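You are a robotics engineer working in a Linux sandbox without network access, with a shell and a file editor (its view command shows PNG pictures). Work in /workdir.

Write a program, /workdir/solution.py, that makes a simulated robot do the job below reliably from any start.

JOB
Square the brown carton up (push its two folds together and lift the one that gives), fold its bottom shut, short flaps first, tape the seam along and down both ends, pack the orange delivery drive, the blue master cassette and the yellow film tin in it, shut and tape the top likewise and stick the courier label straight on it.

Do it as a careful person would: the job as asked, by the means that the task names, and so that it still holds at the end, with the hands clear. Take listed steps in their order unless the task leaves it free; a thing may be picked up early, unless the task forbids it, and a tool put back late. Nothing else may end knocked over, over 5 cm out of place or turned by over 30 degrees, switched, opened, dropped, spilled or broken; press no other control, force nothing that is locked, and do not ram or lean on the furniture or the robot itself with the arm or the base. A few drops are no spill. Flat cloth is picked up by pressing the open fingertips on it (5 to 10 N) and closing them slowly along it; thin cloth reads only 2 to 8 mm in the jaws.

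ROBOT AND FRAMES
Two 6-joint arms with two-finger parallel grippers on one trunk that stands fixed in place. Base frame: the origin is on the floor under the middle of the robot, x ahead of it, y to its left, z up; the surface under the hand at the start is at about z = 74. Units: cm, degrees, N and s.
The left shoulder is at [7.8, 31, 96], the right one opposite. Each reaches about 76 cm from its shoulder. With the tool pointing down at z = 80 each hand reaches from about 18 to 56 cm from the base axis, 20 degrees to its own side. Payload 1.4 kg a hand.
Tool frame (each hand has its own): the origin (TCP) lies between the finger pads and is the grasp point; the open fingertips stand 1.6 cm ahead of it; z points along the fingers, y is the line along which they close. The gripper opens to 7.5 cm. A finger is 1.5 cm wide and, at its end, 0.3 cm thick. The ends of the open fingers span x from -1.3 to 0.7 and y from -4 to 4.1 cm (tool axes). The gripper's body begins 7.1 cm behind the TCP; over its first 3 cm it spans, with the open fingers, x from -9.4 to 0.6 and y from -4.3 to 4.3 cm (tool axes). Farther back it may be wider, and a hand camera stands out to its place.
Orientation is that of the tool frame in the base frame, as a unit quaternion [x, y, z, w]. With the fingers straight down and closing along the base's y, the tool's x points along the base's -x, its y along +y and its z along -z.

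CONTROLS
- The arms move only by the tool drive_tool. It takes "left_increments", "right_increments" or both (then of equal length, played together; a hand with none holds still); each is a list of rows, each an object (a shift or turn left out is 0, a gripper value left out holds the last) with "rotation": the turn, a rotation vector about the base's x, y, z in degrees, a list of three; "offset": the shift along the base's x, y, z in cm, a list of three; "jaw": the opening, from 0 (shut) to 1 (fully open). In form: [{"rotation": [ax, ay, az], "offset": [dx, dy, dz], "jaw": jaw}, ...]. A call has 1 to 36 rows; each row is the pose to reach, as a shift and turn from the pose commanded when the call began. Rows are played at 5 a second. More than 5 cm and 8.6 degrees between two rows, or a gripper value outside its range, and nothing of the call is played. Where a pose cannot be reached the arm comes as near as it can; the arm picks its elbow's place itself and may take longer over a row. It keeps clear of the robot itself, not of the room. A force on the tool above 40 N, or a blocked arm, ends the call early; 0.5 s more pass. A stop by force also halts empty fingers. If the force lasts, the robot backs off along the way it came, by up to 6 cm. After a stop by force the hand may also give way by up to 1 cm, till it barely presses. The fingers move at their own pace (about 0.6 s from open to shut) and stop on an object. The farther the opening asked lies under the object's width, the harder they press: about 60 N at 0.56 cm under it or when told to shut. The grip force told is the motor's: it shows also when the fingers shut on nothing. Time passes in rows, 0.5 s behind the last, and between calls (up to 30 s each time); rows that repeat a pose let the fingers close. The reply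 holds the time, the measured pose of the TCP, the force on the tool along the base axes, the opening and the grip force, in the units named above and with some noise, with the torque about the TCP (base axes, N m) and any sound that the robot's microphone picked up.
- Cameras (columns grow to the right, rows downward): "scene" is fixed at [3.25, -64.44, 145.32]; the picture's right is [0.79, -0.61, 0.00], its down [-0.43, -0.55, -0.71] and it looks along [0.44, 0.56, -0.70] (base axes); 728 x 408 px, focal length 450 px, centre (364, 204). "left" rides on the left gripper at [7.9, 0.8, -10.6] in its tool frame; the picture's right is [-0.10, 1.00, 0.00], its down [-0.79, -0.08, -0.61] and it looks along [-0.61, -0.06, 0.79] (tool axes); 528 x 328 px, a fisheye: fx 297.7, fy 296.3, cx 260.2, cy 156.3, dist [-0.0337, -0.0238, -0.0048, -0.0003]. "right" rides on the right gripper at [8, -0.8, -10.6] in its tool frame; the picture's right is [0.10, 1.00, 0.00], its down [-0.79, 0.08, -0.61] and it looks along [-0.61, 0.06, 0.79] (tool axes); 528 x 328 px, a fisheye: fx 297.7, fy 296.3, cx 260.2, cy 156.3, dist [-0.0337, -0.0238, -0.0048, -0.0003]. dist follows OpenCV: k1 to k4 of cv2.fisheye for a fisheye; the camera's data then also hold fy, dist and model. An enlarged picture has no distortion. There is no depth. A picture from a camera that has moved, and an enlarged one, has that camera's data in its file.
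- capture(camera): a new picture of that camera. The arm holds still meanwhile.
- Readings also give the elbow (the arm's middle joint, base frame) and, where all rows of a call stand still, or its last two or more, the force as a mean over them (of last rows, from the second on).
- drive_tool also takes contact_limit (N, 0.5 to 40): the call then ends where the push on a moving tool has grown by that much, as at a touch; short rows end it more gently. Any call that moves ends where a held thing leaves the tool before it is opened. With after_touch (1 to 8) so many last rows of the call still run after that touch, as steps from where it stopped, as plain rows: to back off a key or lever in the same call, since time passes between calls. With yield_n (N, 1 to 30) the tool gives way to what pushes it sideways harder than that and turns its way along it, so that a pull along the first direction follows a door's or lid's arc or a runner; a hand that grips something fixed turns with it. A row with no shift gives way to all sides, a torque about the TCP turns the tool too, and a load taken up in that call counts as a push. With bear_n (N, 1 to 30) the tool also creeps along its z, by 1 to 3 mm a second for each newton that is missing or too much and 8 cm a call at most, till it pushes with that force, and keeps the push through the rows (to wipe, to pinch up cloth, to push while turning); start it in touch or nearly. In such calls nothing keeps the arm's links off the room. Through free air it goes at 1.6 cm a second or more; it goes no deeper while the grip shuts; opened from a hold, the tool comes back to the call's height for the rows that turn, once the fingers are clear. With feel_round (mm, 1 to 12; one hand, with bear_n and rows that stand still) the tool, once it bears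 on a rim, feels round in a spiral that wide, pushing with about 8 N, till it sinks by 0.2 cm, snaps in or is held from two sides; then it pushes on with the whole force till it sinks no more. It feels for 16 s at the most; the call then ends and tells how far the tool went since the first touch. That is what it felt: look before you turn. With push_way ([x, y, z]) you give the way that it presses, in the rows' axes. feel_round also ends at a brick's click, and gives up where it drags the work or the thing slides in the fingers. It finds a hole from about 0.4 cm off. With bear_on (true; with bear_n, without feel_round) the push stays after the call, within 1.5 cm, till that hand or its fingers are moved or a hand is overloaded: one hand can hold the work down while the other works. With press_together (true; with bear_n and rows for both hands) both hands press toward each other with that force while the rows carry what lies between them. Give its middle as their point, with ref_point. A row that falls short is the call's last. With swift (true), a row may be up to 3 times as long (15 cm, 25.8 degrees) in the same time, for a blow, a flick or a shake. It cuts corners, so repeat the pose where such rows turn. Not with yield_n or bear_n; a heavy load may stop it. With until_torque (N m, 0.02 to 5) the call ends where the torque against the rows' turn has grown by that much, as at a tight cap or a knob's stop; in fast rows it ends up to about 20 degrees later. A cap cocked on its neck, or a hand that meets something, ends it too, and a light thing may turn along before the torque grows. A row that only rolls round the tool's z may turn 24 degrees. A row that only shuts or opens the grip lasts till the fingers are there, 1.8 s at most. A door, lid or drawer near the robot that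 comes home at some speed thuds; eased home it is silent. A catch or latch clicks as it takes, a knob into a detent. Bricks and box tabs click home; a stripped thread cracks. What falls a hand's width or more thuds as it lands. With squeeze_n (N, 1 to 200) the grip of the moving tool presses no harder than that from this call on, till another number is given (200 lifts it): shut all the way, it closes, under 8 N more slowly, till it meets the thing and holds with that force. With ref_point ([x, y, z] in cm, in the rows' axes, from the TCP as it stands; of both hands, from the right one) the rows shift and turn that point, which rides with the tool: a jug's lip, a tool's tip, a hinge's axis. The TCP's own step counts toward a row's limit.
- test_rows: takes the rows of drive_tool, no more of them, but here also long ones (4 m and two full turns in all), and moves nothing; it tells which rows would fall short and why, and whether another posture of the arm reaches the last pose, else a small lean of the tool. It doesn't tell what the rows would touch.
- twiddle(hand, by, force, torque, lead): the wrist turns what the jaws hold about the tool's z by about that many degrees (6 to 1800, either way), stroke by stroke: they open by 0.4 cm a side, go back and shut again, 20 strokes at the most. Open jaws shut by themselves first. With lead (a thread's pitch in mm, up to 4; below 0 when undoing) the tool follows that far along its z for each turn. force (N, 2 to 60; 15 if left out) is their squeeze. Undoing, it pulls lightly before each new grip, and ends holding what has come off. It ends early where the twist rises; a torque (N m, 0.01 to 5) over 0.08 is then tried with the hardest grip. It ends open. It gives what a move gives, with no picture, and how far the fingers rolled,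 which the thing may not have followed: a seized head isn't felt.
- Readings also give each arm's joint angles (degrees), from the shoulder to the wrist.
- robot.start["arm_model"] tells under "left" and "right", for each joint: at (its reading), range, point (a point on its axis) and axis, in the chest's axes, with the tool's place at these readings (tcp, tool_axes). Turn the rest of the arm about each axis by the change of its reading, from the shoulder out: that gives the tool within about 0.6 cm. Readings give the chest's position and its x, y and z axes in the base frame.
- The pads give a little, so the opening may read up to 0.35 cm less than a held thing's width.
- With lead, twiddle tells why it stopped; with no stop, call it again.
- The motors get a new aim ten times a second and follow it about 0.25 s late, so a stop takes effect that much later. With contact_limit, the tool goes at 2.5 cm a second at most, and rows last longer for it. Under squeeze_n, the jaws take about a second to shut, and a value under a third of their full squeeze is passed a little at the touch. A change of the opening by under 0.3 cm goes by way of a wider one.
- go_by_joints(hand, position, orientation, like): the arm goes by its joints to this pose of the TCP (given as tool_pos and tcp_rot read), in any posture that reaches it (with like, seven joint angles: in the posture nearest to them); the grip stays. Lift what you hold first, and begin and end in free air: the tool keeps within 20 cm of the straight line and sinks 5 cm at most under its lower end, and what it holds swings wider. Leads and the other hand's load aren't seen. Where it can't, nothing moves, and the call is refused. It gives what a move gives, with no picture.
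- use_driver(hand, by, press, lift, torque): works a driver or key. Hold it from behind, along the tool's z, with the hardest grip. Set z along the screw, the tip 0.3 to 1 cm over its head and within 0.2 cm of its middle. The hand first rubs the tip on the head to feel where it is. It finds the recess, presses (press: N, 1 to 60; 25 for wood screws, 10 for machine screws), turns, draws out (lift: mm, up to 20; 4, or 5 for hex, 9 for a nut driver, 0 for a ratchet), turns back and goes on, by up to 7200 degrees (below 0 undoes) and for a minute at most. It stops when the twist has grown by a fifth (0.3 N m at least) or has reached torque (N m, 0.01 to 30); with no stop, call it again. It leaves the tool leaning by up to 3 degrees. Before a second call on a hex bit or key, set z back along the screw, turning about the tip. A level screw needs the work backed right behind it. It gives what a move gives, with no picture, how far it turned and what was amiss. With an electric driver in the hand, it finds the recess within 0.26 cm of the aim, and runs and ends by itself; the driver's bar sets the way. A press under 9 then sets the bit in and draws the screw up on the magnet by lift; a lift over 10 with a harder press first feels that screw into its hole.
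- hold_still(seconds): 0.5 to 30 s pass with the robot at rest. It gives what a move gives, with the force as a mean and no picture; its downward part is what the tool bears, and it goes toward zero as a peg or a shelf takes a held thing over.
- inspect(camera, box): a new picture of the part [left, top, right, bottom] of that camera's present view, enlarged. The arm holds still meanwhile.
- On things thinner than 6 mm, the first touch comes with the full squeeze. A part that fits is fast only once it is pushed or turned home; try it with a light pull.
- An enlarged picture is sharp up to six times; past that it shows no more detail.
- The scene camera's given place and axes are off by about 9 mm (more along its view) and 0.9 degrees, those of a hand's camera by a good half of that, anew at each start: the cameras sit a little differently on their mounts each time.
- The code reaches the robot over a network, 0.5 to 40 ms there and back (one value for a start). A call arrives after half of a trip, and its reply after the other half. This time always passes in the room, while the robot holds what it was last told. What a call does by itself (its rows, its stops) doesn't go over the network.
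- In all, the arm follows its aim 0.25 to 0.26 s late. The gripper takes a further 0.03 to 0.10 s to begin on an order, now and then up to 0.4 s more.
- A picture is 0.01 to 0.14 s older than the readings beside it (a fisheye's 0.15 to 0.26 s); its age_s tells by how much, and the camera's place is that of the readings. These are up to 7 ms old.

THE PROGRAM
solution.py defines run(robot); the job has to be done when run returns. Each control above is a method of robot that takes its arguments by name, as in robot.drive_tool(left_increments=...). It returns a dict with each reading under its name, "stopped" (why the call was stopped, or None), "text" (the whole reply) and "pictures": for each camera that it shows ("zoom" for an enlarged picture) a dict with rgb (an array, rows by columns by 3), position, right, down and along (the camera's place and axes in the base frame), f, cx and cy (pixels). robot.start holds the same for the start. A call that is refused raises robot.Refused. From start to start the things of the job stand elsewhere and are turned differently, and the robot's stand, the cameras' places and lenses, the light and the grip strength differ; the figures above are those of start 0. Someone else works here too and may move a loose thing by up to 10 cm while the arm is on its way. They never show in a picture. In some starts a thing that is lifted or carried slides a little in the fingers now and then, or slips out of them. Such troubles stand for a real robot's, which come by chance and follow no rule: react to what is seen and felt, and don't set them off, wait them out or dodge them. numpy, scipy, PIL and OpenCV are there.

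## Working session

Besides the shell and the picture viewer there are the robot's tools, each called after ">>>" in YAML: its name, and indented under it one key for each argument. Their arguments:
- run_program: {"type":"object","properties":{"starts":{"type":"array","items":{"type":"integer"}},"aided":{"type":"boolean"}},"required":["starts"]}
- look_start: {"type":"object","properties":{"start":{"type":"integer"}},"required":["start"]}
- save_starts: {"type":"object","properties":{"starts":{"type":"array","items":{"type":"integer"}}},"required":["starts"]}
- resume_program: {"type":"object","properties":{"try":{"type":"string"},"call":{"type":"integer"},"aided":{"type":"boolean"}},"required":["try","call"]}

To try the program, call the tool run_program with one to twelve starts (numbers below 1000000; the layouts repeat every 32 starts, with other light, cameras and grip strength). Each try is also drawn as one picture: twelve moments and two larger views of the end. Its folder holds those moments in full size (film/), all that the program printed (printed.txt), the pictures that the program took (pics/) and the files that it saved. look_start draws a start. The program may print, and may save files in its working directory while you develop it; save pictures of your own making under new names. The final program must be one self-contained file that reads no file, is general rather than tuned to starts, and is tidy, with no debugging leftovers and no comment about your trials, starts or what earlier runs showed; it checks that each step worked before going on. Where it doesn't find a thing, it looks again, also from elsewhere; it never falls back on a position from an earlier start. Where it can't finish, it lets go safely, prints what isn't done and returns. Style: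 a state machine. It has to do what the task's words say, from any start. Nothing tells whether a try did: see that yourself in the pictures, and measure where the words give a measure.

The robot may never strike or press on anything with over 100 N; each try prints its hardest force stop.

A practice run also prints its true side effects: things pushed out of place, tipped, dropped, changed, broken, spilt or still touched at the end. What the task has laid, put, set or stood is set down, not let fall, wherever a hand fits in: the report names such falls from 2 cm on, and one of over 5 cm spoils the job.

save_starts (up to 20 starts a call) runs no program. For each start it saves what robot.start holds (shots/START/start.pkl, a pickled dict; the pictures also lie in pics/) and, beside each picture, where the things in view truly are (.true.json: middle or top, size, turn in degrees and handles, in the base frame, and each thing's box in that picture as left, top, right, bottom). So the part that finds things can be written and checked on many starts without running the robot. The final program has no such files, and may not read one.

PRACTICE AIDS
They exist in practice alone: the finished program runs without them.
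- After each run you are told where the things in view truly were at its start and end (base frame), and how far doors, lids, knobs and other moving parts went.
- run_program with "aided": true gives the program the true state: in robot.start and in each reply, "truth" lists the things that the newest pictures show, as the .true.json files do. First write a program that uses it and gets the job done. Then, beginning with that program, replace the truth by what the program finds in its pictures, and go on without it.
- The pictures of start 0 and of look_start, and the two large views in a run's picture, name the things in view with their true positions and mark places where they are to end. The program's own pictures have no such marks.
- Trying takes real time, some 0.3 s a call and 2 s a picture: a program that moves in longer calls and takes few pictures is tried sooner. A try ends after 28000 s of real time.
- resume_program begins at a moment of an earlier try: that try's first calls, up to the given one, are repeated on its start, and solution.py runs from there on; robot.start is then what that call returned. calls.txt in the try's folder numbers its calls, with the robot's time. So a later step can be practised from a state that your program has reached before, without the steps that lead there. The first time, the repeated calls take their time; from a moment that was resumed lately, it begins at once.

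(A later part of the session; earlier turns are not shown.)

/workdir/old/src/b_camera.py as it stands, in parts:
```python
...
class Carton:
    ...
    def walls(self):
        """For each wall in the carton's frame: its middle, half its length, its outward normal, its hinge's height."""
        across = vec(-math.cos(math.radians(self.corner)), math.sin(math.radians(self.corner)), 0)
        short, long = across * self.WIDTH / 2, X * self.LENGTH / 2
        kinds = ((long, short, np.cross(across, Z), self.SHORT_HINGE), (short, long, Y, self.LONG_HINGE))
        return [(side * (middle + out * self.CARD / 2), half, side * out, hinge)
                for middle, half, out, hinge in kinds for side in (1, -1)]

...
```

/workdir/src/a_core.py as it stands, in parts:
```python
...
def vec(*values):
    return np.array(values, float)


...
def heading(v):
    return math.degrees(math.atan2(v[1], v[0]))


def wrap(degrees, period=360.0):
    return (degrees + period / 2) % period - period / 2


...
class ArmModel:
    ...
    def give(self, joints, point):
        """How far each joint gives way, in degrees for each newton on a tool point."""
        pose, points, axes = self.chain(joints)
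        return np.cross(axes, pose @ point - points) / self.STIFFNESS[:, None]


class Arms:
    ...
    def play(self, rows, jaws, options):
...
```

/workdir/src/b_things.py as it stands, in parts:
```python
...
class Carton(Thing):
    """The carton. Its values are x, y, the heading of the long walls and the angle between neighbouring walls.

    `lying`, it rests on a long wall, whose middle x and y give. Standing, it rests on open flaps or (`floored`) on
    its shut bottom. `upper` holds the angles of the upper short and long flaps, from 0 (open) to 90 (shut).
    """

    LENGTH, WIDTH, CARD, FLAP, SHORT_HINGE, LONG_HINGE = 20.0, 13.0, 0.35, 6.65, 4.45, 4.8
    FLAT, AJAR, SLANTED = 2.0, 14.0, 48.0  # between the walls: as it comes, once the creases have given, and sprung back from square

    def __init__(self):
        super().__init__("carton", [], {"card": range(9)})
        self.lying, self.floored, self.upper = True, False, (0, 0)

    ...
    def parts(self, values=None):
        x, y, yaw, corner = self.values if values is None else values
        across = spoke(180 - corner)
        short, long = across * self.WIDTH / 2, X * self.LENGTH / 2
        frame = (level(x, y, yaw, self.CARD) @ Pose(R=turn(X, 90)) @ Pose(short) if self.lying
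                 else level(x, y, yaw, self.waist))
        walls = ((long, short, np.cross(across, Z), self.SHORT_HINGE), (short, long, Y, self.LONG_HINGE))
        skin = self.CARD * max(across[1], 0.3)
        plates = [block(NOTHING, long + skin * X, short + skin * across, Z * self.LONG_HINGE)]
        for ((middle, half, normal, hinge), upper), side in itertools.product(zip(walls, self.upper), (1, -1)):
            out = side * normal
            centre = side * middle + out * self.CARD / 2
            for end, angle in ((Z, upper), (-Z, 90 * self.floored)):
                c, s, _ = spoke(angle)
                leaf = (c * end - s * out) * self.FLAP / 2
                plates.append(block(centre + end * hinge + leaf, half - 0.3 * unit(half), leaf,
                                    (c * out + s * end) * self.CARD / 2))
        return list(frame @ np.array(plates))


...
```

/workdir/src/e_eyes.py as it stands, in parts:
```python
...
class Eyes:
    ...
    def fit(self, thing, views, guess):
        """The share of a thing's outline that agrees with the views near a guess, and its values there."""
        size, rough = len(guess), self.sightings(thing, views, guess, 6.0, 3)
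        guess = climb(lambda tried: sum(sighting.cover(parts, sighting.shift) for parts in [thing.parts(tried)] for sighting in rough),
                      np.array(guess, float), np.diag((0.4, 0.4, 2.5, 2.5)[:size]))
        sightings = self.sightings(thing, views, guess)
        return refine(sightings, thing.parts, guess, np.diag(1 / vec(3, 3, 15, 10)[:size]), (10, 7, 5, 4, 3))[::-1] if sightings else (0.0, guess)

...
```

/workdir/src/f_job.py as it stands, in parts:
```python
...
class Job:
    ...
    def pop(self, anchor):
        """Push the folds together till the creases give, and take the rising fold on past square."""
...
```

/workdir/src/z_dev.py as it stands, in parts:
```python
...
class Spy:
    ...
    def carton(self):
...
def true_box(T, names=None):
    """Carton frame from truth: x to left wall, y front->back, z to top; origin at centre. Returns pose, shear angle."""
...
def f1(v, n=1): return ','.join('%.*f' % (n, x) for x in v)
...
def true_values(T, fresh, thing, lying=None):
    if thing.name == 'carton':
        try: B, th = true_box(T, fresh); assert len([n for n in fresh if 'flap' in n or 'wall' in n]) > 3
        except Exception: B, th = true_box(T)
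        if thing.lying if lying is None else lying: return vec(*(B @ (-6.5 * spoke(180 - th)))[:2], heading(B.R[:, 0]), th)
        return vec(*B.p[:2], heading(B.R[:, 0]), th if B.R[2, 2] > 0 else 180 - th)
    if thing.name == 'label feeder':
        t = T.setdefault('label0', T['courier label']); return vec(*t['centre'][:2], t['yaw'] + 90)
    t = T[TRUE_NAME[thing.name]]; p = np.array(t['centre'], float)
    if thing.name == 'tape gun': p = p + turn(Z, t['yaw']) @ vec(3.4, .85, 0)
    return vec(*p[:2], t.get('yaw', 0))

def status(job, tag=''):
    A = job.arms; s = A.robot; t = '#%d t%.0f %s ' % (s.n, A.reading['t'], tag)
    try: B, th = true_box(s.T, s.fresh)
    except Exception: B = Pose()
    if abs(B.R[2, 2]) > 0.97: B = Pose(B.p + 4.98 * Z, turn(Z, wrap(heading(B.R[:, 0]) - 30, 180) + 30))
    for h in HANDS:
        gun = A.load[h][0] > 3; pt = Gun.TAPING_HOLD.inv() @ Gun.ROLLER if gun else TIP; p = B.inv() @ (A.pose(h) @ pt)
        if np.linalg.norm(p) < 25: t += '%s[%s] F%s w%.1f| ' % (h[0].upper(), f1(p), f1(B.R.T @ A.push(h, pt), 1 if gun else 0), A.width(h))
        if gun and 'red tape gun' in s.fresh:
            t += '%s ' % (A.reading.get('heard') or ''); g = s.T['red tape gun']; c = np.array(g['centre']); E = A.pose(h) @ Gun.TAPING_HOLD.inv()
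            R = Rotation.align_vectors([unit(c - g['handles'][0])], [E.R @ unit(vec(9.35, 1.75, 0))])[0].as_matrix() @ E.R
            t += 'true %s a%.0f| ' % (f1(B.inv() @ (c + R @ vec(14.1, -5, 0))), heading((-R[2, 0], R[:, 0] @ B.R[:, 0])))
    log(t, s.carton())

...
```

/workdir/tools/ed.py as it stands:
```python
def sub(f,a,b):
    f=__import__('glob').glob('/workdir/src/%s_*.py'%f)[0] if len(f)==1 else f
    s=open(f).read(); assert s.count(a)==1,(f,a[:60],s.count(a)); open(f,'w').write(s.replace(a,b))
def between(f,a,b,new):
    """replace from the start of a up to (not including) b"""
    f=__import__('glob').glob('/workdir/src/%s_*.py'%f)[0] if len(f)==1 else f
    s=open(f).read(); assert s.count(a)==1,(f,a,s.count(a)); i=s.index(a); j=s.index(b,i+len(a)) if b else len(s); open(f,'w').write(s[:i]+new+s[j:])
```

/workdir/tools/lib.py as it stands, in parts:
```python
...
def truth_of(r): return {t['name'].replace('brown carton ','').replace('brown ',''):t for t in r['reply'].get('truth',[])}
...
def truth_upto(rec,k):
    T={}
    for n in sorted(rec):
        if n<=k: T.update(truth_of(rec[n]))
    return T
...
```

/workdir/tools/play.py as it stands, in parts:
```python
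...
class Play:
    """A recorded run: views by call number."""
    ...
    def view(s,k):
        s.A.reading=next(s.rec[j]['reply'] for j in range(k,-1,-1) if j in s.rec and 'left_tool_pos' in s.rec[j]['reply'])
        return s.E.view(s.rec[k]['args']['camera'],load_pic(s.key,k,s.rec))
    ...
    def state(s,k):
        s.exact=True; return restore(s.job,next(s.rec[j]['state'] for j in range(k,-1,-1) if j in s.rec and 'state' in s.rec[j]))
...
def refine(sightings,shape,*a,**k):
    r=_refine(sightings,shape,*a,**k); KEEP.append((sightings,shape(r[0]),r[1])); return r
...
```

```bash
cd /workdir && cat > tmp/e.py <<'E'
exec(open('/workdir/tools/ed.py').read())
sub('b','''    """The carton. Its values are x, y, the heading of the long walls and the angle between neighbouring walls.

    `lying`, it rests on a long wall, whose middle x and y give. Standing, it rests on open flaps or (`floored`) on
    its shut bottom. `upper` holds the angles of the upper short and long flaps, from 0 (open) to 90 (shut).
    """''','''    """The carton. Its values are x, y, the heading of the long walls, the angle between neighbouring walls, and the
    angles from 0 (open) to 90 (shut) of the upper flaps: the short one ahead, the short one behind, and the long ones.

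    `lying`, it rests on a long wall, whose middle x and y give. Standing, it rests on open flaps or (`floored`) on
    its shut bottom.
    """''')
sub('b','self.lying, self.floored, self.upper = True, False, (0, 0)','self.lying, self.floored = True, False')
sub('b','''        x, y, yaw, corner = self.values if values is None else values
''','''        x, y, yaw, corner, *flaps = self.values if values is None else values
        flaps = [*flaps, flaps[-1]] if flaps else [0] * 4
''')
sub('b','for ((middle, half, normal, hinge), upper), side in itertools.product(zip(walls, self.upper), (1, -1)):','for ((middle, half, normal, hinge), side), upper in zip(itertools.product(walls, (1, -1)), flaps):')
sub('e','np.diag((0.4, 0.4, 2.5, 2.5)[:size])','np.diag((0.4, 0.4, 2.5, 2.5, 7, 7, 7)[:size])')
sub('e','''        return refine(sightings, thing.parts, guess, np.diag(1 / vec(3, 3, 15, 10)[:size]), (10, 7, 5, 4, 3))[::-1] if sightings else (0.0, guess)''','''        ties = np.diag(1 / vec(3, 3, 15, 10, 10, 10, 10)[:size])
        return refine(sightings, thing.parts, guess, ties, (10, 7, 5, 4, 3))[::-1] if sightings else (0.0, guess)''')
sub('z','''        return vec(*B.p[:2], heading(B.R[:, 0]), th if B.R[2, 2] > 0 else 180 - th)''','''        fl = [T.get('%s %s flap' % (w, 'top' if B.R[2, 2] > 0 else 'bottom'), {'now': 0})['now'] for w in ('left', 'right', 'front', 'back')]
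        flip = thing.values is not None and abs(wrap(thing.values[2] - heading(B.R[:, 0]))) > 90
        return vec(*B.p[:2], heading(B.R[:, 0]) + 180 * flip, th if B.R[2, 2] > 0 else 180 - th, *fl[:2][::1 - 2 * flip], (fl[2] + fl[3]) / 2)''')
sub('z','''    A = job.arms
    if not A.robot.exact:''','''    A = job.arms; c = job.carton
    if 'upper' in c.__dict__:
        u = c.__dict__.pop('upper')
        if not c.lying: c.values = np.r_[c.values[:4], u[0], u[0], u[1]]
    if not A.robot.exact:''')
E
python3 tmp/e.py; cat > tools/evalbox.py <<'E'
exec(open('/workdir/tools/play.py').read())
def cases(run,st,ks=None):
    P=Play(run,st); c=P.job.carton; seen=set()
    for k in P.shots:
        cams=[P.rec.get(j,{}).get('args',{}).get('camera') for j in (k-3,k-2,k)]
        if cams!=['left','right','scene'] or k<60 or (ks and k not in ks) or P.rec[k]['name']!='capture': continue
        T=truth_upto(P.rec,k); fr=set(truth_of(P.rec[k-4])); B,th=true_box(T,fr)
        if abs(B.R[2,2])<.9: continue
        key=tuple(np.round(B.p/2))+(round(heading(B.R[:,0])/10),T['left bottom flap']['now']//10,T['left top flap']['now']//10,T['front top flap']['now']//30,T['front bottom flap']['now']//30)
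        if key in seen: continue
        seen.add(key); P.state(k); c.lying=False; c.floored=B.R[2,2]>0; c.values=None
        key0=P.key
        for r in (run,65,60):
            try: P.key=(r,st); V=[P.view(j) for j in (k-3,k-2,k)]; break
            except Exception: V=None
        P.key=key0
        if V: yield P,k,V,true_values(T,fr,c)
if __name__=='__main__':
  rng=np.random.default_rng(0)
  for run,st in eval(sys.argv[1]):
    for P,k,V,t in cases(run,st):
        c=P.job.carton; s='%d #%d true %s'%(st,k,f1(t[3:],0))
        for g in ([(30,30,0),(88,88,0)] if t[6]<20 else [(90,90,90),(88,88,45)]):
            c.values=np.r_[t[:3]+rng.normal(size=3)*(1,1,4),92,g]; t0=time.time(); sh,v=P.E.fit(c,V,c.values)
            s+=' | %.2f e %s %s'%(sh,f1((v-t)[:3]),f1(v[3:],0))
        print(s,'%.1fs'%(time.time()-t0))
E
python3 tools/evalbox.py "[(68,4),(68,9),(68,10),(67,2)]"
```

```text
4 #134 true 95,52,2,-0 | 0.87 e 0.3,-0.1,0.1 95,55,0,3 | 0.84 e 0.3,-0.1,0.2 95,88,88,3 0.4s
4 #146 true 95,51,1,-1 | 0.80 e 0.3,-0.0,0.2 95,58,2,3 | 0.75 e 0.3,-0.0,0.3 95,88,88,3 0.4s
4 #168 true 96,49,1,-2 | 0.76 e 0.3,0.0,0.0 95,30,7,-0 | 0.79 e 0.3,-0.0,0.1 95,88,3,-0 0.4s
4 #220 true 134,13,-2,-0 | 0.56 e 0.5,0.4,0.5 136,44,23,10 | 0.58 e 0.3,0.4,0.4 136,88,-2,10 0.4s
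9 #136 true 96,37,35,-1 | 0.85 e 0.7,-0.1,-0.7 96,41,1,1 | 0.79 e 0.7,-0.1,-0.7 96,88,88,1 0.4s
9 #148 true 93,108,108,-1 | 0.80 e 0.6,-0.1,-0.8 93,59,86,-0 | 0.84 e 0.6,0.0,-0.7 93,88,88,-2 0.3s
9 #162 true 93,103,104,-1 | 0.81 e 0.6,-0.0,-0.7 93,86,29,-3 | 0.77 e 0.7,-0.1,-0.6 93,88,88,-14 0.4s
9 #247 true 93,99,101,91 | 0.81 e 0.7,-0.2,-0.3 94,112,104,175 | 0.77 e 0.3,-0.0,-0.4 91,88,88,83 0.3s
10 #161 true 95,33,45,-1 | 0.87 e 0.4,-0.1,0.2 96,32,-8,0 | 0.81 e 0.5,-0.1,0.4 96,88,88,1 0.4s
10 #173 true 93,108,109,-1 | 0.86 e 0.2,-0.2,0.2 94,58,-8,-1 | 0.85 e 0.3,-0.3,0.3 94,88,88,-1 0.4s
10 #187 true 93,102,102,-0 | 0.84 e 0.3,-0.2,-0.2 93,72,30,-1 | 0.84 e 0.3,-0.2,-0.3 93,88,88,-1 0.4s
10 #272 true 93,96,98,90 | 0.73 e 0.2,-0.2,-0.0 93,146,118,184 | 0.75 e 0.2,-0.1,0.1 93,86,85,103 0.3s
2 #144 true 98,28,36,-2 | 0.81 e 0.1,-0.0,0.0 98,30,-5,3 | 0.75 e 0.1,-0.1,0.1 98,88,88,1 0.4s
2 #156 true 93,109,109,-1 | 0.81 e 0.1,-0.1,-0.0 93,58,86,0 | 0.88 e 0.1,-0.2,-0.0 93,88,88,-2 0.4s
2 #170 true 93,108,109,-1 | 0.86 e 0.2,0.0,-0.5 94,30,86,-3 | 0.85 e 0.2,0.0,-0.5 94,88,88,-3 0.3s
2 #265 true 93,101,102,91 | 0.86 e 0.0,-0.0,-0.1 92,90,90,86 | 0.88 e -0.0,-0.1,-0.1 92,84,86,116 0.3s
2 #278 true 87,0,1,1 | 0.89 e 0.1,-0.1,0.1 87,4,30,1 | 0.82 e 0.2,-0.1,0.3 87,88,88,0 0.3s
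2 #292 true 87,0,1,1 | 0.87 e 0.2,0.2,-0.3 84,-0,2,0 | 0.86 e 0.1,0.2,-0.2 83,-1,88,0 0.3s
2 #339 true 87,0,1,1 | 0.80 e 0.1,0.1,-0.2 83,-2,30,0 | 0.78 e 0.1,0.1,-0.1 84,-3,88,1 0.3s
2 #363 true 87,0,1,1 | 0.77 e 0.1,0.2,0.1 84,-1,7,1 | 0.79 e 0.1,0.2,0.1 84,-1,88,0 0.4s
2 #376 true 87,92,96,-1 | 0.87 e 0.3,0.2,-0.1 84,86,8,-2 | 0.86 e 0.2,0.2,-0.2 84,67,88,-2 0.3s
2 #390 true 87,91,95,-1 | 0.82 e 0.1,-0.1,0.0 88,58,30,-1 | 0.79 e 0.1,-0.1,0.0 88,88,88,-1 0.3s
2 #473 true 87,90,92,90 | 0.81 e -0.0,-0.2,-0.2 87,90,90,107 | 0.75 e 0.2,0.2,0.1 87,88,88,62 0.2s
```

```bash
cd /workdir && ls && ls src exp tools && wc -l src/* && cat src/a_*.py src/b_*.py
```

```text
exp
log.txt
old
pics
runs
shots
solution.py
src
start0
tmp
tools
exp:
a1.py
a2.py
p1.py
p2.py
r1.py
r2.py
r3.py
r4.py
s1.py
tp.py
v1.py
x.py

src:
a_core.py
b_things.py
c_pilot.py
d_camera.py
e_eyes.py
f_job.py
z_dev.py

tools:
build.py
ed.py
evalbox.py
kin.py
last.sh
layouts.json
lib.py
logs.sh
mont.py
plan.py
play.py
replica.py
rrun.py
su.py
   269 src/a_core.py
   142 src/b_things.py
   163 src/c_pilot.py
   207 src/d_camera.py
   217 src/e_eyes.py
   759 src/f_job.py
   200 src/z_dev.py
  1957 total
import collections
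import itertools
import math

import cv2
import numpy as np
from scipy.spatial import ConvexHull
from scipy.spatial.transform import Rotation

# ---------------------------------------------------------------- geometry

X, Y, Z = np.eye(3)
NOTHING = np.zeros(3)
DOWN = np.diag([-1.0, 1.0, -1.0])
TIP = np.array([-0.3, 0.0, 1.6])  # the end of the shut fingers, in the tool frame
SIDE = {"left": 1, "right": -1}
HANDS = tuple(SIDE)
OTHER = {"left": "right", "right": "left"}
TABLE = 74.0
OPENING = 7.5


class Trouble(Exception):
    """A step did not do what it was meant to do."""


def vec(*values):
    return np.array(values, float)


def unit(v):
    return np.asarray(v, float) / np.linalg.norm(v)


def spoke(degrees):
    """The level unit vector with that heading: cosine, sine, 0."""
    return vec(math.cos(math.radians(degrees)), math.sin(math.radians(degrees)), 0)


def heading(v):
    return math.degrees(math.atan2(v[1], v[0]))


def wrap(degrees, period=360.0):
    return (degrees + period / 2) % period - period / 2


def from_rotvec(degrees):
    return cv2.Rodrigues(np.radians(np.asarray(degrees, float)))[0]


def to_rotvec(matrix):
    return Rotation.from_matrix(matrix).as_rotvec(degrees=True)


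def turn(axis, degrees):
    return from_rotvec(axis * degrees)


class Pose:
    """A rigid frame: origin p and axes R (as columns). As a tool's pose it may carry a force that a tool point exerts."""

    def __init__(self, p=NOTHING, R=np.eye(3), force=NOTHING, point=NOTHING):
        self.p, self.R, self.force, self.point = np.array(p, float), np.array(R, float), np.array(force, float), point

    def __matmul__(self, other):
        if isinstance(other, Pose):
            return Pose(self.p + self.R @ other.p, self.R @ other.R, self.R @ other.force, other.point)
        return np.asarray(other, float) @ self.R.T + self.p

    def inv(self):
        return Pose(-self.R.T @ self.p, self.R.T)

    def shifted(self, offset):
        return Pose(self.p + offset, self.R)

    def toward(self, other, share):
        spin = from_rotvec(share * to_rotvec(other.R @ self.R.T))
        return Pose(self.p + share * (other.p - self.p), spin @ self.R, self.force + share * (other.force - self.force),
                    other.point if other.force.any() else self.point)

    def gap(self, other):
        """Distance and angle to another pose."""
        return vec(np.linalg.norm(other.p - self.p), np.linalg.norm(to_rotvec(other.R @ self.R.T)))


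def placing(point, at, axes, force=NOTHING):
    """The pose with these axes whose own `point` lies at `at` and exerts `force` there."""
    return Pose(np.asarray(at, float) - axes @ point, axes, force, point)


def level(x, y, yaw, height=0.0):
    """A frame on the table, or that high over it."""
    return Pose((x, y, TABLE + height), turn(Z, yaw))


def finger(hand, at, pitch=0.0, tilt=0.0, force=NOTHING, yaw=0.0, roll=0.0):
    """The pose with the fingertips at `at`: pitched to point ahead, and tilted out to the hand's own side."""
    axes = turn(Z, yaw) @ turn(Y, -pitch) @ turn(X, -SIDE[hand] * tilt) @ turn(Z, -SIDE[hand] * roll) @ DOWN
    return placing(TIP, at, axes, force)


# ---------------------------------------------------------------- arms

class ArmModel:
    """Kinematics of one arm in the base frame."""

    USED = [0, 1, 3, 4, 5, 6]
    STIFFNESS = np.radians([8000.0, 8000.0, 8000.0, 1000.0, 1000.0, 1000.0])  # N cm per degree
    SHOULDER, UPPER, FORE, CUFF, WRIST = (2.0, 0.0, 4.09), 26.4, (24.5, 6.0), 7.4, (-4.39, 0.0, -16.62)

    def __init__(self, model, chest):
        self.at = np.array(model["at"], float)[self.USED]
        self.low, self.high = np.array(model["range"], float)[self.USED].T
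        self.high[3] -= 6.0  # the wrist meets the forearm before its stop
        self.points = chest @ np.array(model["point"], float)[self.USED]
        self.axes = np.array([chest.R @ unit(model["axis"][k]) for k in self.USED])
        axes = Rotation.from_matrix(np.array(model["tool_axes"]).T).as_matrix()
        self.tool = chest @ Pose(model["tcp"], axes)
        self.bias = np.zeros(6)  # true joint angles less their readings
        self.seat = Pose()  # takes the arm from where it is said to stand to where it does

    def chain(self, joints):
        """Tool pose, and each joint's point and axis."""
        R, p = self.seat.R, self.seat.p
        points, axes = np.empty((6, 3)), np.empty((6, 3))
        for k, angle in enumerate(np.radians(joints - self.at)):
            points[k], axes[k] = R @ self.points[k] + p, R @ self.axes[k]
            R = R @ cv2.Rodrigues(self.axes[k] * angle)[0]
            p = points[k] - R @ self.points[k]
        return Pose(p, R) @ self.tool, points, axes

    def posture(self, goal):
        """Joint angles for a pose in closed form, whatever the joints' ranges."""
        goal = self.seat.inv() @ goal
        wrist, base = goal @ self.WRIST, self.points[0]
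        swing = heading(wrist - base)
        plane = turn(Z, swing)
        x, _, z = (plane.T @ goal.R).T
        pitch = heading((z[0], -z[2]))
        level = turn(Y, pitch) @ -Z
        roll = heading((level @ x, np.cross(level, x) @ z))
        out, _, up = plane.T @ (wrist - base) - self.SHOULDER - self.CUFF * turn(Y, pitch) @ X
        upper, fore = self.UPPER, math.hypot(*self.FORE)
        bend = math.acos(np.clip((out ** 2 + up ** 2 - upper ** 2 - fore ** 2) / (2 * upper * fore), -1, 0.995))
        lift = heading((up, out)) - heading((upper + fore * math.cos(bend), fore * math.sin(bend)))
        elbow = math.degrees(bend) + heading(self.FORE)
        side, lean = np.sign(self.axes[0, 2]), math.degrees(math.asin(np.clip(z[1], -1, 1)))
        return vec(side * swing, lift, elbow, pitch - lift - elbow + 90, 90 - side * lean, side * roll)

    def solve(self, goal, margin=3.0):
        """Joint angles for a pose, place before turn, and the degrees (1 mm as one) that they miss it by."""
        low, high = self.low + self.bias + margin, self.high + self.bias - margin
        joints = np.clip(self.posture(goal), low, high)
        for _ in range(30):
            pose, points, axes = self.chain(joints)
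            spin = cv2.Rodrigues(goal.R @ pose.R.T)[0].ravel()
            error = np.concatenate([goal.p - pose.p, 3.0 * spin])
            J = np.vstack([np.cross(axes, pose.p - points).T, 3.0 * axes.T])
            push = J.T @ error
            for _ in range(2):
                step = np.degrees(np.linalg.solve(J.T @ J + (0.05 + error @ error) * np.eye(6), push))
                held = ((joints <= low) & (step < 0)) | ((joints >= high) & (step > 0))
                if not held.any():
                    break
                J[:, held], push[held] = 0.0, 0.0
            if np.abs(step).max() < 0.02:
                break
            joints = np.clip(joints + step * min(1.0, 25.0 / np.abs(step).max()), low, high)
        return joints, 10 * np.linalg.norm(error[:3]) + math.degrees(np.linalg.norm(spin))

    def room(self, joints):
        """Degrees left to the nearest joint limit."""
        return min((joints - self.bias - self.low).min(), (self.high + self.bias - joints).min())

    def give(self, joints, point):
        """How far each joint gives way, in degrees for each newton on a tool point."""
        pose, points, axes = self.chain(joints)
        return np.cross(axes, pose @ point - points) / self.STIFFNESS[:, None]


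class Arms:
    """Both arms. A step, {hand: Pose}, tells where the tools are to be; the orders allow for the soft joints."""

    def __init__(self, robot):
        self.robot, self.reading = robot, robot.start
        chest = Pose(robot.start["chest position"], np.array(robot.start["chest axes"]).T)
        self.model = {hand: ArmModel(robot.start["arm_model"][hand], chest) for hand in HANDS}
        self.load = {hand: (0.0, NOTHING) for hand in HANDS}  # weight carried, and where in the tool
        self.aim, self.sent, self.heard = {}, {}, []
        for hand in HANDS:
            self.take_as_read(hand)

    def take_as_read(self, hand):
        self.aim[hand], self.sent[hand] = self.pose(hand), self.read_pose(hand)

    def read_pose(self, hand):
        return Pose(self.reading[hand + "_tool_pos"], Rotation.from_quat(self.reading[hand + "_tcp_rot"]).as_matrix())

    def rest(self):
        self.reading = self.robot.hold_still(seconds=0.5)

    def joints(self, hand):
        return np.array(self.reading[hand + "_joint angles"], float)[ArmModel.USED] + self.model[hand].bias

    def pose(self, hand):
        return self.model[hand].chain(self.joints(hand))[0]

    def tip(self, hand):
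        return self.pose(hand) @ TIP

    def width(self, hand):
        return self.reading[hand + "_width"]

    def strained(self, hand, joints, pose):
        """The joint angles to order so that the arm rests at `joints` with its load and the pose's force."""
        model, (weight, centre) = self.model[hand], self.load[hand]
        pushes = ((pose.force, pose.point), (weight * Z, centre))
        return joints + sum(model.give(joints, point) @ force for force, point in pushes if force.any())

    def order(self, hand, pose):
        model = self.model[hand]
        joints = self.strained(hand, model.solve(pose, 4.0)[0], pose)
        if model.room(joints) < 3.0:
            joints = model.solve(model.chain(joints)[0])[0]
        return model.seat.inv() @ model.chain(joints - model.bias)[0]

    def push(self, hand, point=TIP):
        """The force that a tool point exerts, from how far the joints have given way."""
        model, joints = self.model[hand], self.joints(hand)
        ordered = model.solve(model.seat @ self.sent[hand], -10.0)[0] + model.bias
        return np.linalg.lstsq(model.give(joints, point), ordered - self.strained(hand, joints, Pose()), rcond=None)[0]

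    def move(self, *steps, speed=15.0, spin=38.0, jaws=None, dwell=0, **options):
        """Go straight through the steps at cm/s and degrees/s; `jaws` gives openings in cm."""
        jaws = jaws or {}
        path = [{hand: self.aim[hand] for hand in HANDS if any(hand in step for step in (jaws, *steps))}]
        clock = [0.0]
        for step in steps or [{}]:
            pairs = [(path[-1][hand], pose) for hand, pose in step.items()]
            times = [max(*a.gap(b) / (speed, spin), np.linalg.norm(a.force - b.force) / (3 * speed)) for a, b in pairs]
            clock.append(clock[-1] + max(times + [1e-3]))
            path.append({**path[-1], **step})
        rows = [{hand: self.sent[hand] for hand in path[0]}]
        for moment in np.linspace(0, clock[-1], math.ceil(5 * clock[-1]) + 1)[1:]:
            leg, share = divmod(np.interp(moment, clock, np.arange(len(clock))) - 1e-9, 1)
            before, after, last = path[int(leg)], path[int(leg) + 1], rows[-1]
            row = {hand: self.order(hand, before[hand].toward(after[hand], share)) for hand in last}
            parts = int(np.max([last[hand].gap(row[hand]) / (4.9, 8.4) for hand in last])) + 1
            rows += [{hand: last[hand].toward(row[hand], (k + 1) / parts) for hand in last} for k in range(parts)]
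        rows = rows[1:] + rows[-1:] * dwell
        for chunk in np.array_split(rows, math.ceil(len(rows) / 36)):
            self.play(chunk, jaws, options)
        self.aim.update(path[-1])

    def play(self, rows, jaws, options):
        call = {}
        for hand in rows[0]:
            begin = self.sent[hand]
            jaw = {"jaw": float(jaws[hand] / OPENING)} if hand in jaws else {}
            call[hand + "_increments"] = [{"offset": (row[hand].p - begin.p).tolist(),
                                           "rotation": to_rotvec(row[hand].R @ begin.R.T).tolist(), **jaw} for row in rows]
        self.reading = self.robot.drive_tool(**call, **options)
        self.heard.append(str(self.reading.get("heard") or ""))
        self.sent.update(rows[-1])
        if self.reading["stopped"] or "out of reach" in self.reading["text"]:
            for hand in HANDS:
                self.take_as_read(hand)
            raise Trouble(self.reading["stopped"] or "a pose was out of reach")
# ---------------------------------------------------------------- things

CORNERS = np.array(list(itertools.product((-1.0, 1.0), repeat=3)))


def block(centre, *halves):
    """Corners of a block, from its centre and three half edges."""
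    return centre + CORNERS @ np.array(halves, float)


def slab(xs, ys, zs):
    return np.array(list(itertools.product(xs, ys, zs)), float)


def drum(x, y, radius, zs):
    return np.array([vec(x, y, z) + radius * spoke(angle) for z in zs for angle in range(0, 360, 15)])


class Thing:
    """A thing on the table, made of convex parts. Its values are x, y, yaw and whatever else shapes it.

    `patches` tells which parts show which colour; a later patch covers an earlier one.
    """

    YAWS = range(0, 180, 6)

    def __init__(self, name, parts, patches):
        self.name, self.own_parts, self.patches, self.values = name, parts, patches, None

    @property
    def frame(self):
        return level(*self.values[:3])

    def parts(self, values=None):
        frame = self.frame if values is None else level(*values)
        return [frame @ part for part in self.own_parts]

    def variants(self):
        """What the values after x, y and yaw may be."""
        return [self.values[3:]]

    def bounds(self, values=None):
        """The middle and the radius of a ball round the thing."""
        corners = np.vstack(self.parts(values))
        middle = (corners.min(0) + corners.max(0)) / 2
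        return middle, np.linalg.norm(corners - middle, axis=1).max()


class Item(Thing):
    """A thing to pack. It lies in the carton `place` cm from the middle and `layer` cm over the floor."""

    def __init__(self, name, colour, size, sticker, place, layer=0.0):
        self.length, self.width, self.height = size
        self.colour, self.place, self.layer, self.round = colour, place, layer, self.length == self.width
        self.radius = self.width / 2 if self.round else math.hypot(self.length, self.width) / 2
        body = drum(0, 0, self.radius, (0, self.height)) if self.round else block(self.height / 2 * Z, *np.diag(size) / 2)
        super().__init__(name, [body, block(self.height * Z, *np.diag([*sticker, 0.05]) / 2)], {colour: [0], "pale": [1]})


class Gun(Thing):
    """The tape gun, lying on its side: the origin is under the middle of the roll and the handle points along -x."""

    YAWS = range(-180, 180, 6)
    ROLLER, GRIP, MIDDLE, WEIGHT = vec(10.7, -5.85, 2.9), vec(-9.7, -2.55, 2.9), vec(-1.9, -0.85, 2.9), 4.7
    SLIDING_HOLD = Pose(GRIP, turn(Y, -30) @ DOWN)
    TAPING_HOLD = Pose(GRIP, turn(Y, -30) @ turn(Z, 180) @ DOWN)

    def __init__(self):
        roll, hub, roller = drum(0, 0, 5.15, (0.5, 5.3)), drum(0, 0, 3.65, (5.3, 5.5)), drum(*self.ROLLER[:2], 1.25, (0.4, 5.4))
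        handle = slab((-18.75, -6.7), (-3.55, -1.55), (1.3, 4.5))
        super().__init__("tape gun", [roll, hub, handle, roller], {"orange": [0], "red": [2, 1]})


class Feeder(Thing):
    """The label feeder: the origin is under the middle of the label, which juts out along -x."""

    YAWS = range(-66, 67, 6)

    def __init__(self):
        body, label = slab((-1.9, 9.2), (-5.7, 5.7), (0, 7.3)), slab((-5, 3.6), (-2.8, 2.8), (7.4, 7.5))
        super().__init__("label feeder", [body, label, slab((-5, 0), (-2.8, 2.8), (0, 7.4))], {"dark": [0], "pale": [1]})


class Carton(Thing):
    """The carton. Its values are x, y, the heading of the long walls, the angle between neighbouring walls, and the
    angles from 0 (open) to 90 (shut) of the upper flaps: the short one ahead, the short one behind, and the long ones.

    `lying`, it rests on a long wall, whose middle x and y give. Standing, it rests on open flaps or (`floored`) on
    its shut bottom.
    """

    LENGTH, WIDTH, CARD, FLAP, SHORT_HINGE, LONG_HINGE = 20.0, 13.0, 0.35, 6.65, 4.45, 4.8
    FLAT, AJAR, SLANTED = 2.0, 14.0, 48.0  # between the walls: as it comes, once the creases have given, and sprung back from square

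    def __init__(self):
        super().__init__("carton", [], {"card": range(9)})
        self.lying, self.floored = True, False

    @property
    def waist(self):
        """Height of the standing walls' middle over the table."""
        return self.LONG_HINGE + (0.3 if self.floored else self.FLAP)

    @property
    def lid(self):
        """Height of the shut long flaps over the table."""
        return self.waist + self.LONG_HINGE + self.CARD / 2

    def variants(self):
        return [[self.FLAT], [self.SLANTED / 2], [self.SLANTED]] if self.lying else super().variants()

    def parts(self, values=None):
        x, y, yaw, corner, *flaps = self.values if values is None else values
        flaps = [*flaps, flaps[-1]] if flaps else [0] * 4
        across = spoke(180 - corner)
        short, long = across * self.WIDTH / 2, X * self.LENGTH / 2
        frame = (level(x, y, yaw, self.CARD) @ Pose(R=turn(X, 90)) @ Pose(short) if self.lying
                 else level(x, y, yaw, self.waist))
        walls = ((long, short, np.cross(across, Z), self.SHORT_HINGE), (short, long, Y, self.LONG_HINGE))
        skin = self.CARD * max(across[1], 0.3)
        plates = [block(NOTHING, long + skin * X, short + skin * across, Z * self.LONG_HINGE)]
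        for ((middle, half, normal, hinge), side), upper in zip(itertools.product(walls, (1, -1)), flaps):
            out = side * normal
            centre = side * middle + out * self.CARD / 2
            for end, angle in ((Z, upper), (-Z, 90 * self.floored)):
                c, s, _ = spoke(angle)
                leaf = (c * end - s * out) * self.FLAP / 2
                plates.append(block(centre + end * hinge + leaf, half - 0.3 * unit(half), leaf,
                                    (c * out + s * end) * self.CARD / 2))
        return list(frame @ np.array(plates))


class Solids:
    """Convex parts to keep away from."""

    def __init__(self, parts):
        planes = [np.unique(ConvexHull(part).equations.round(3), axis=0) for part in parts] or [[(0, 0, 0, 99.0)]]
        self.firsts = np.cumsum([0] + [len(some) for some in planes[:-1]])
        self.planes = np.vstack(planes)

    def distance(self, points):
        return np.maximum.reduceat(points @ self.planes[:, :3].T + self.planes[:, 3], self.firsts, axis=-1).min(-1)
```

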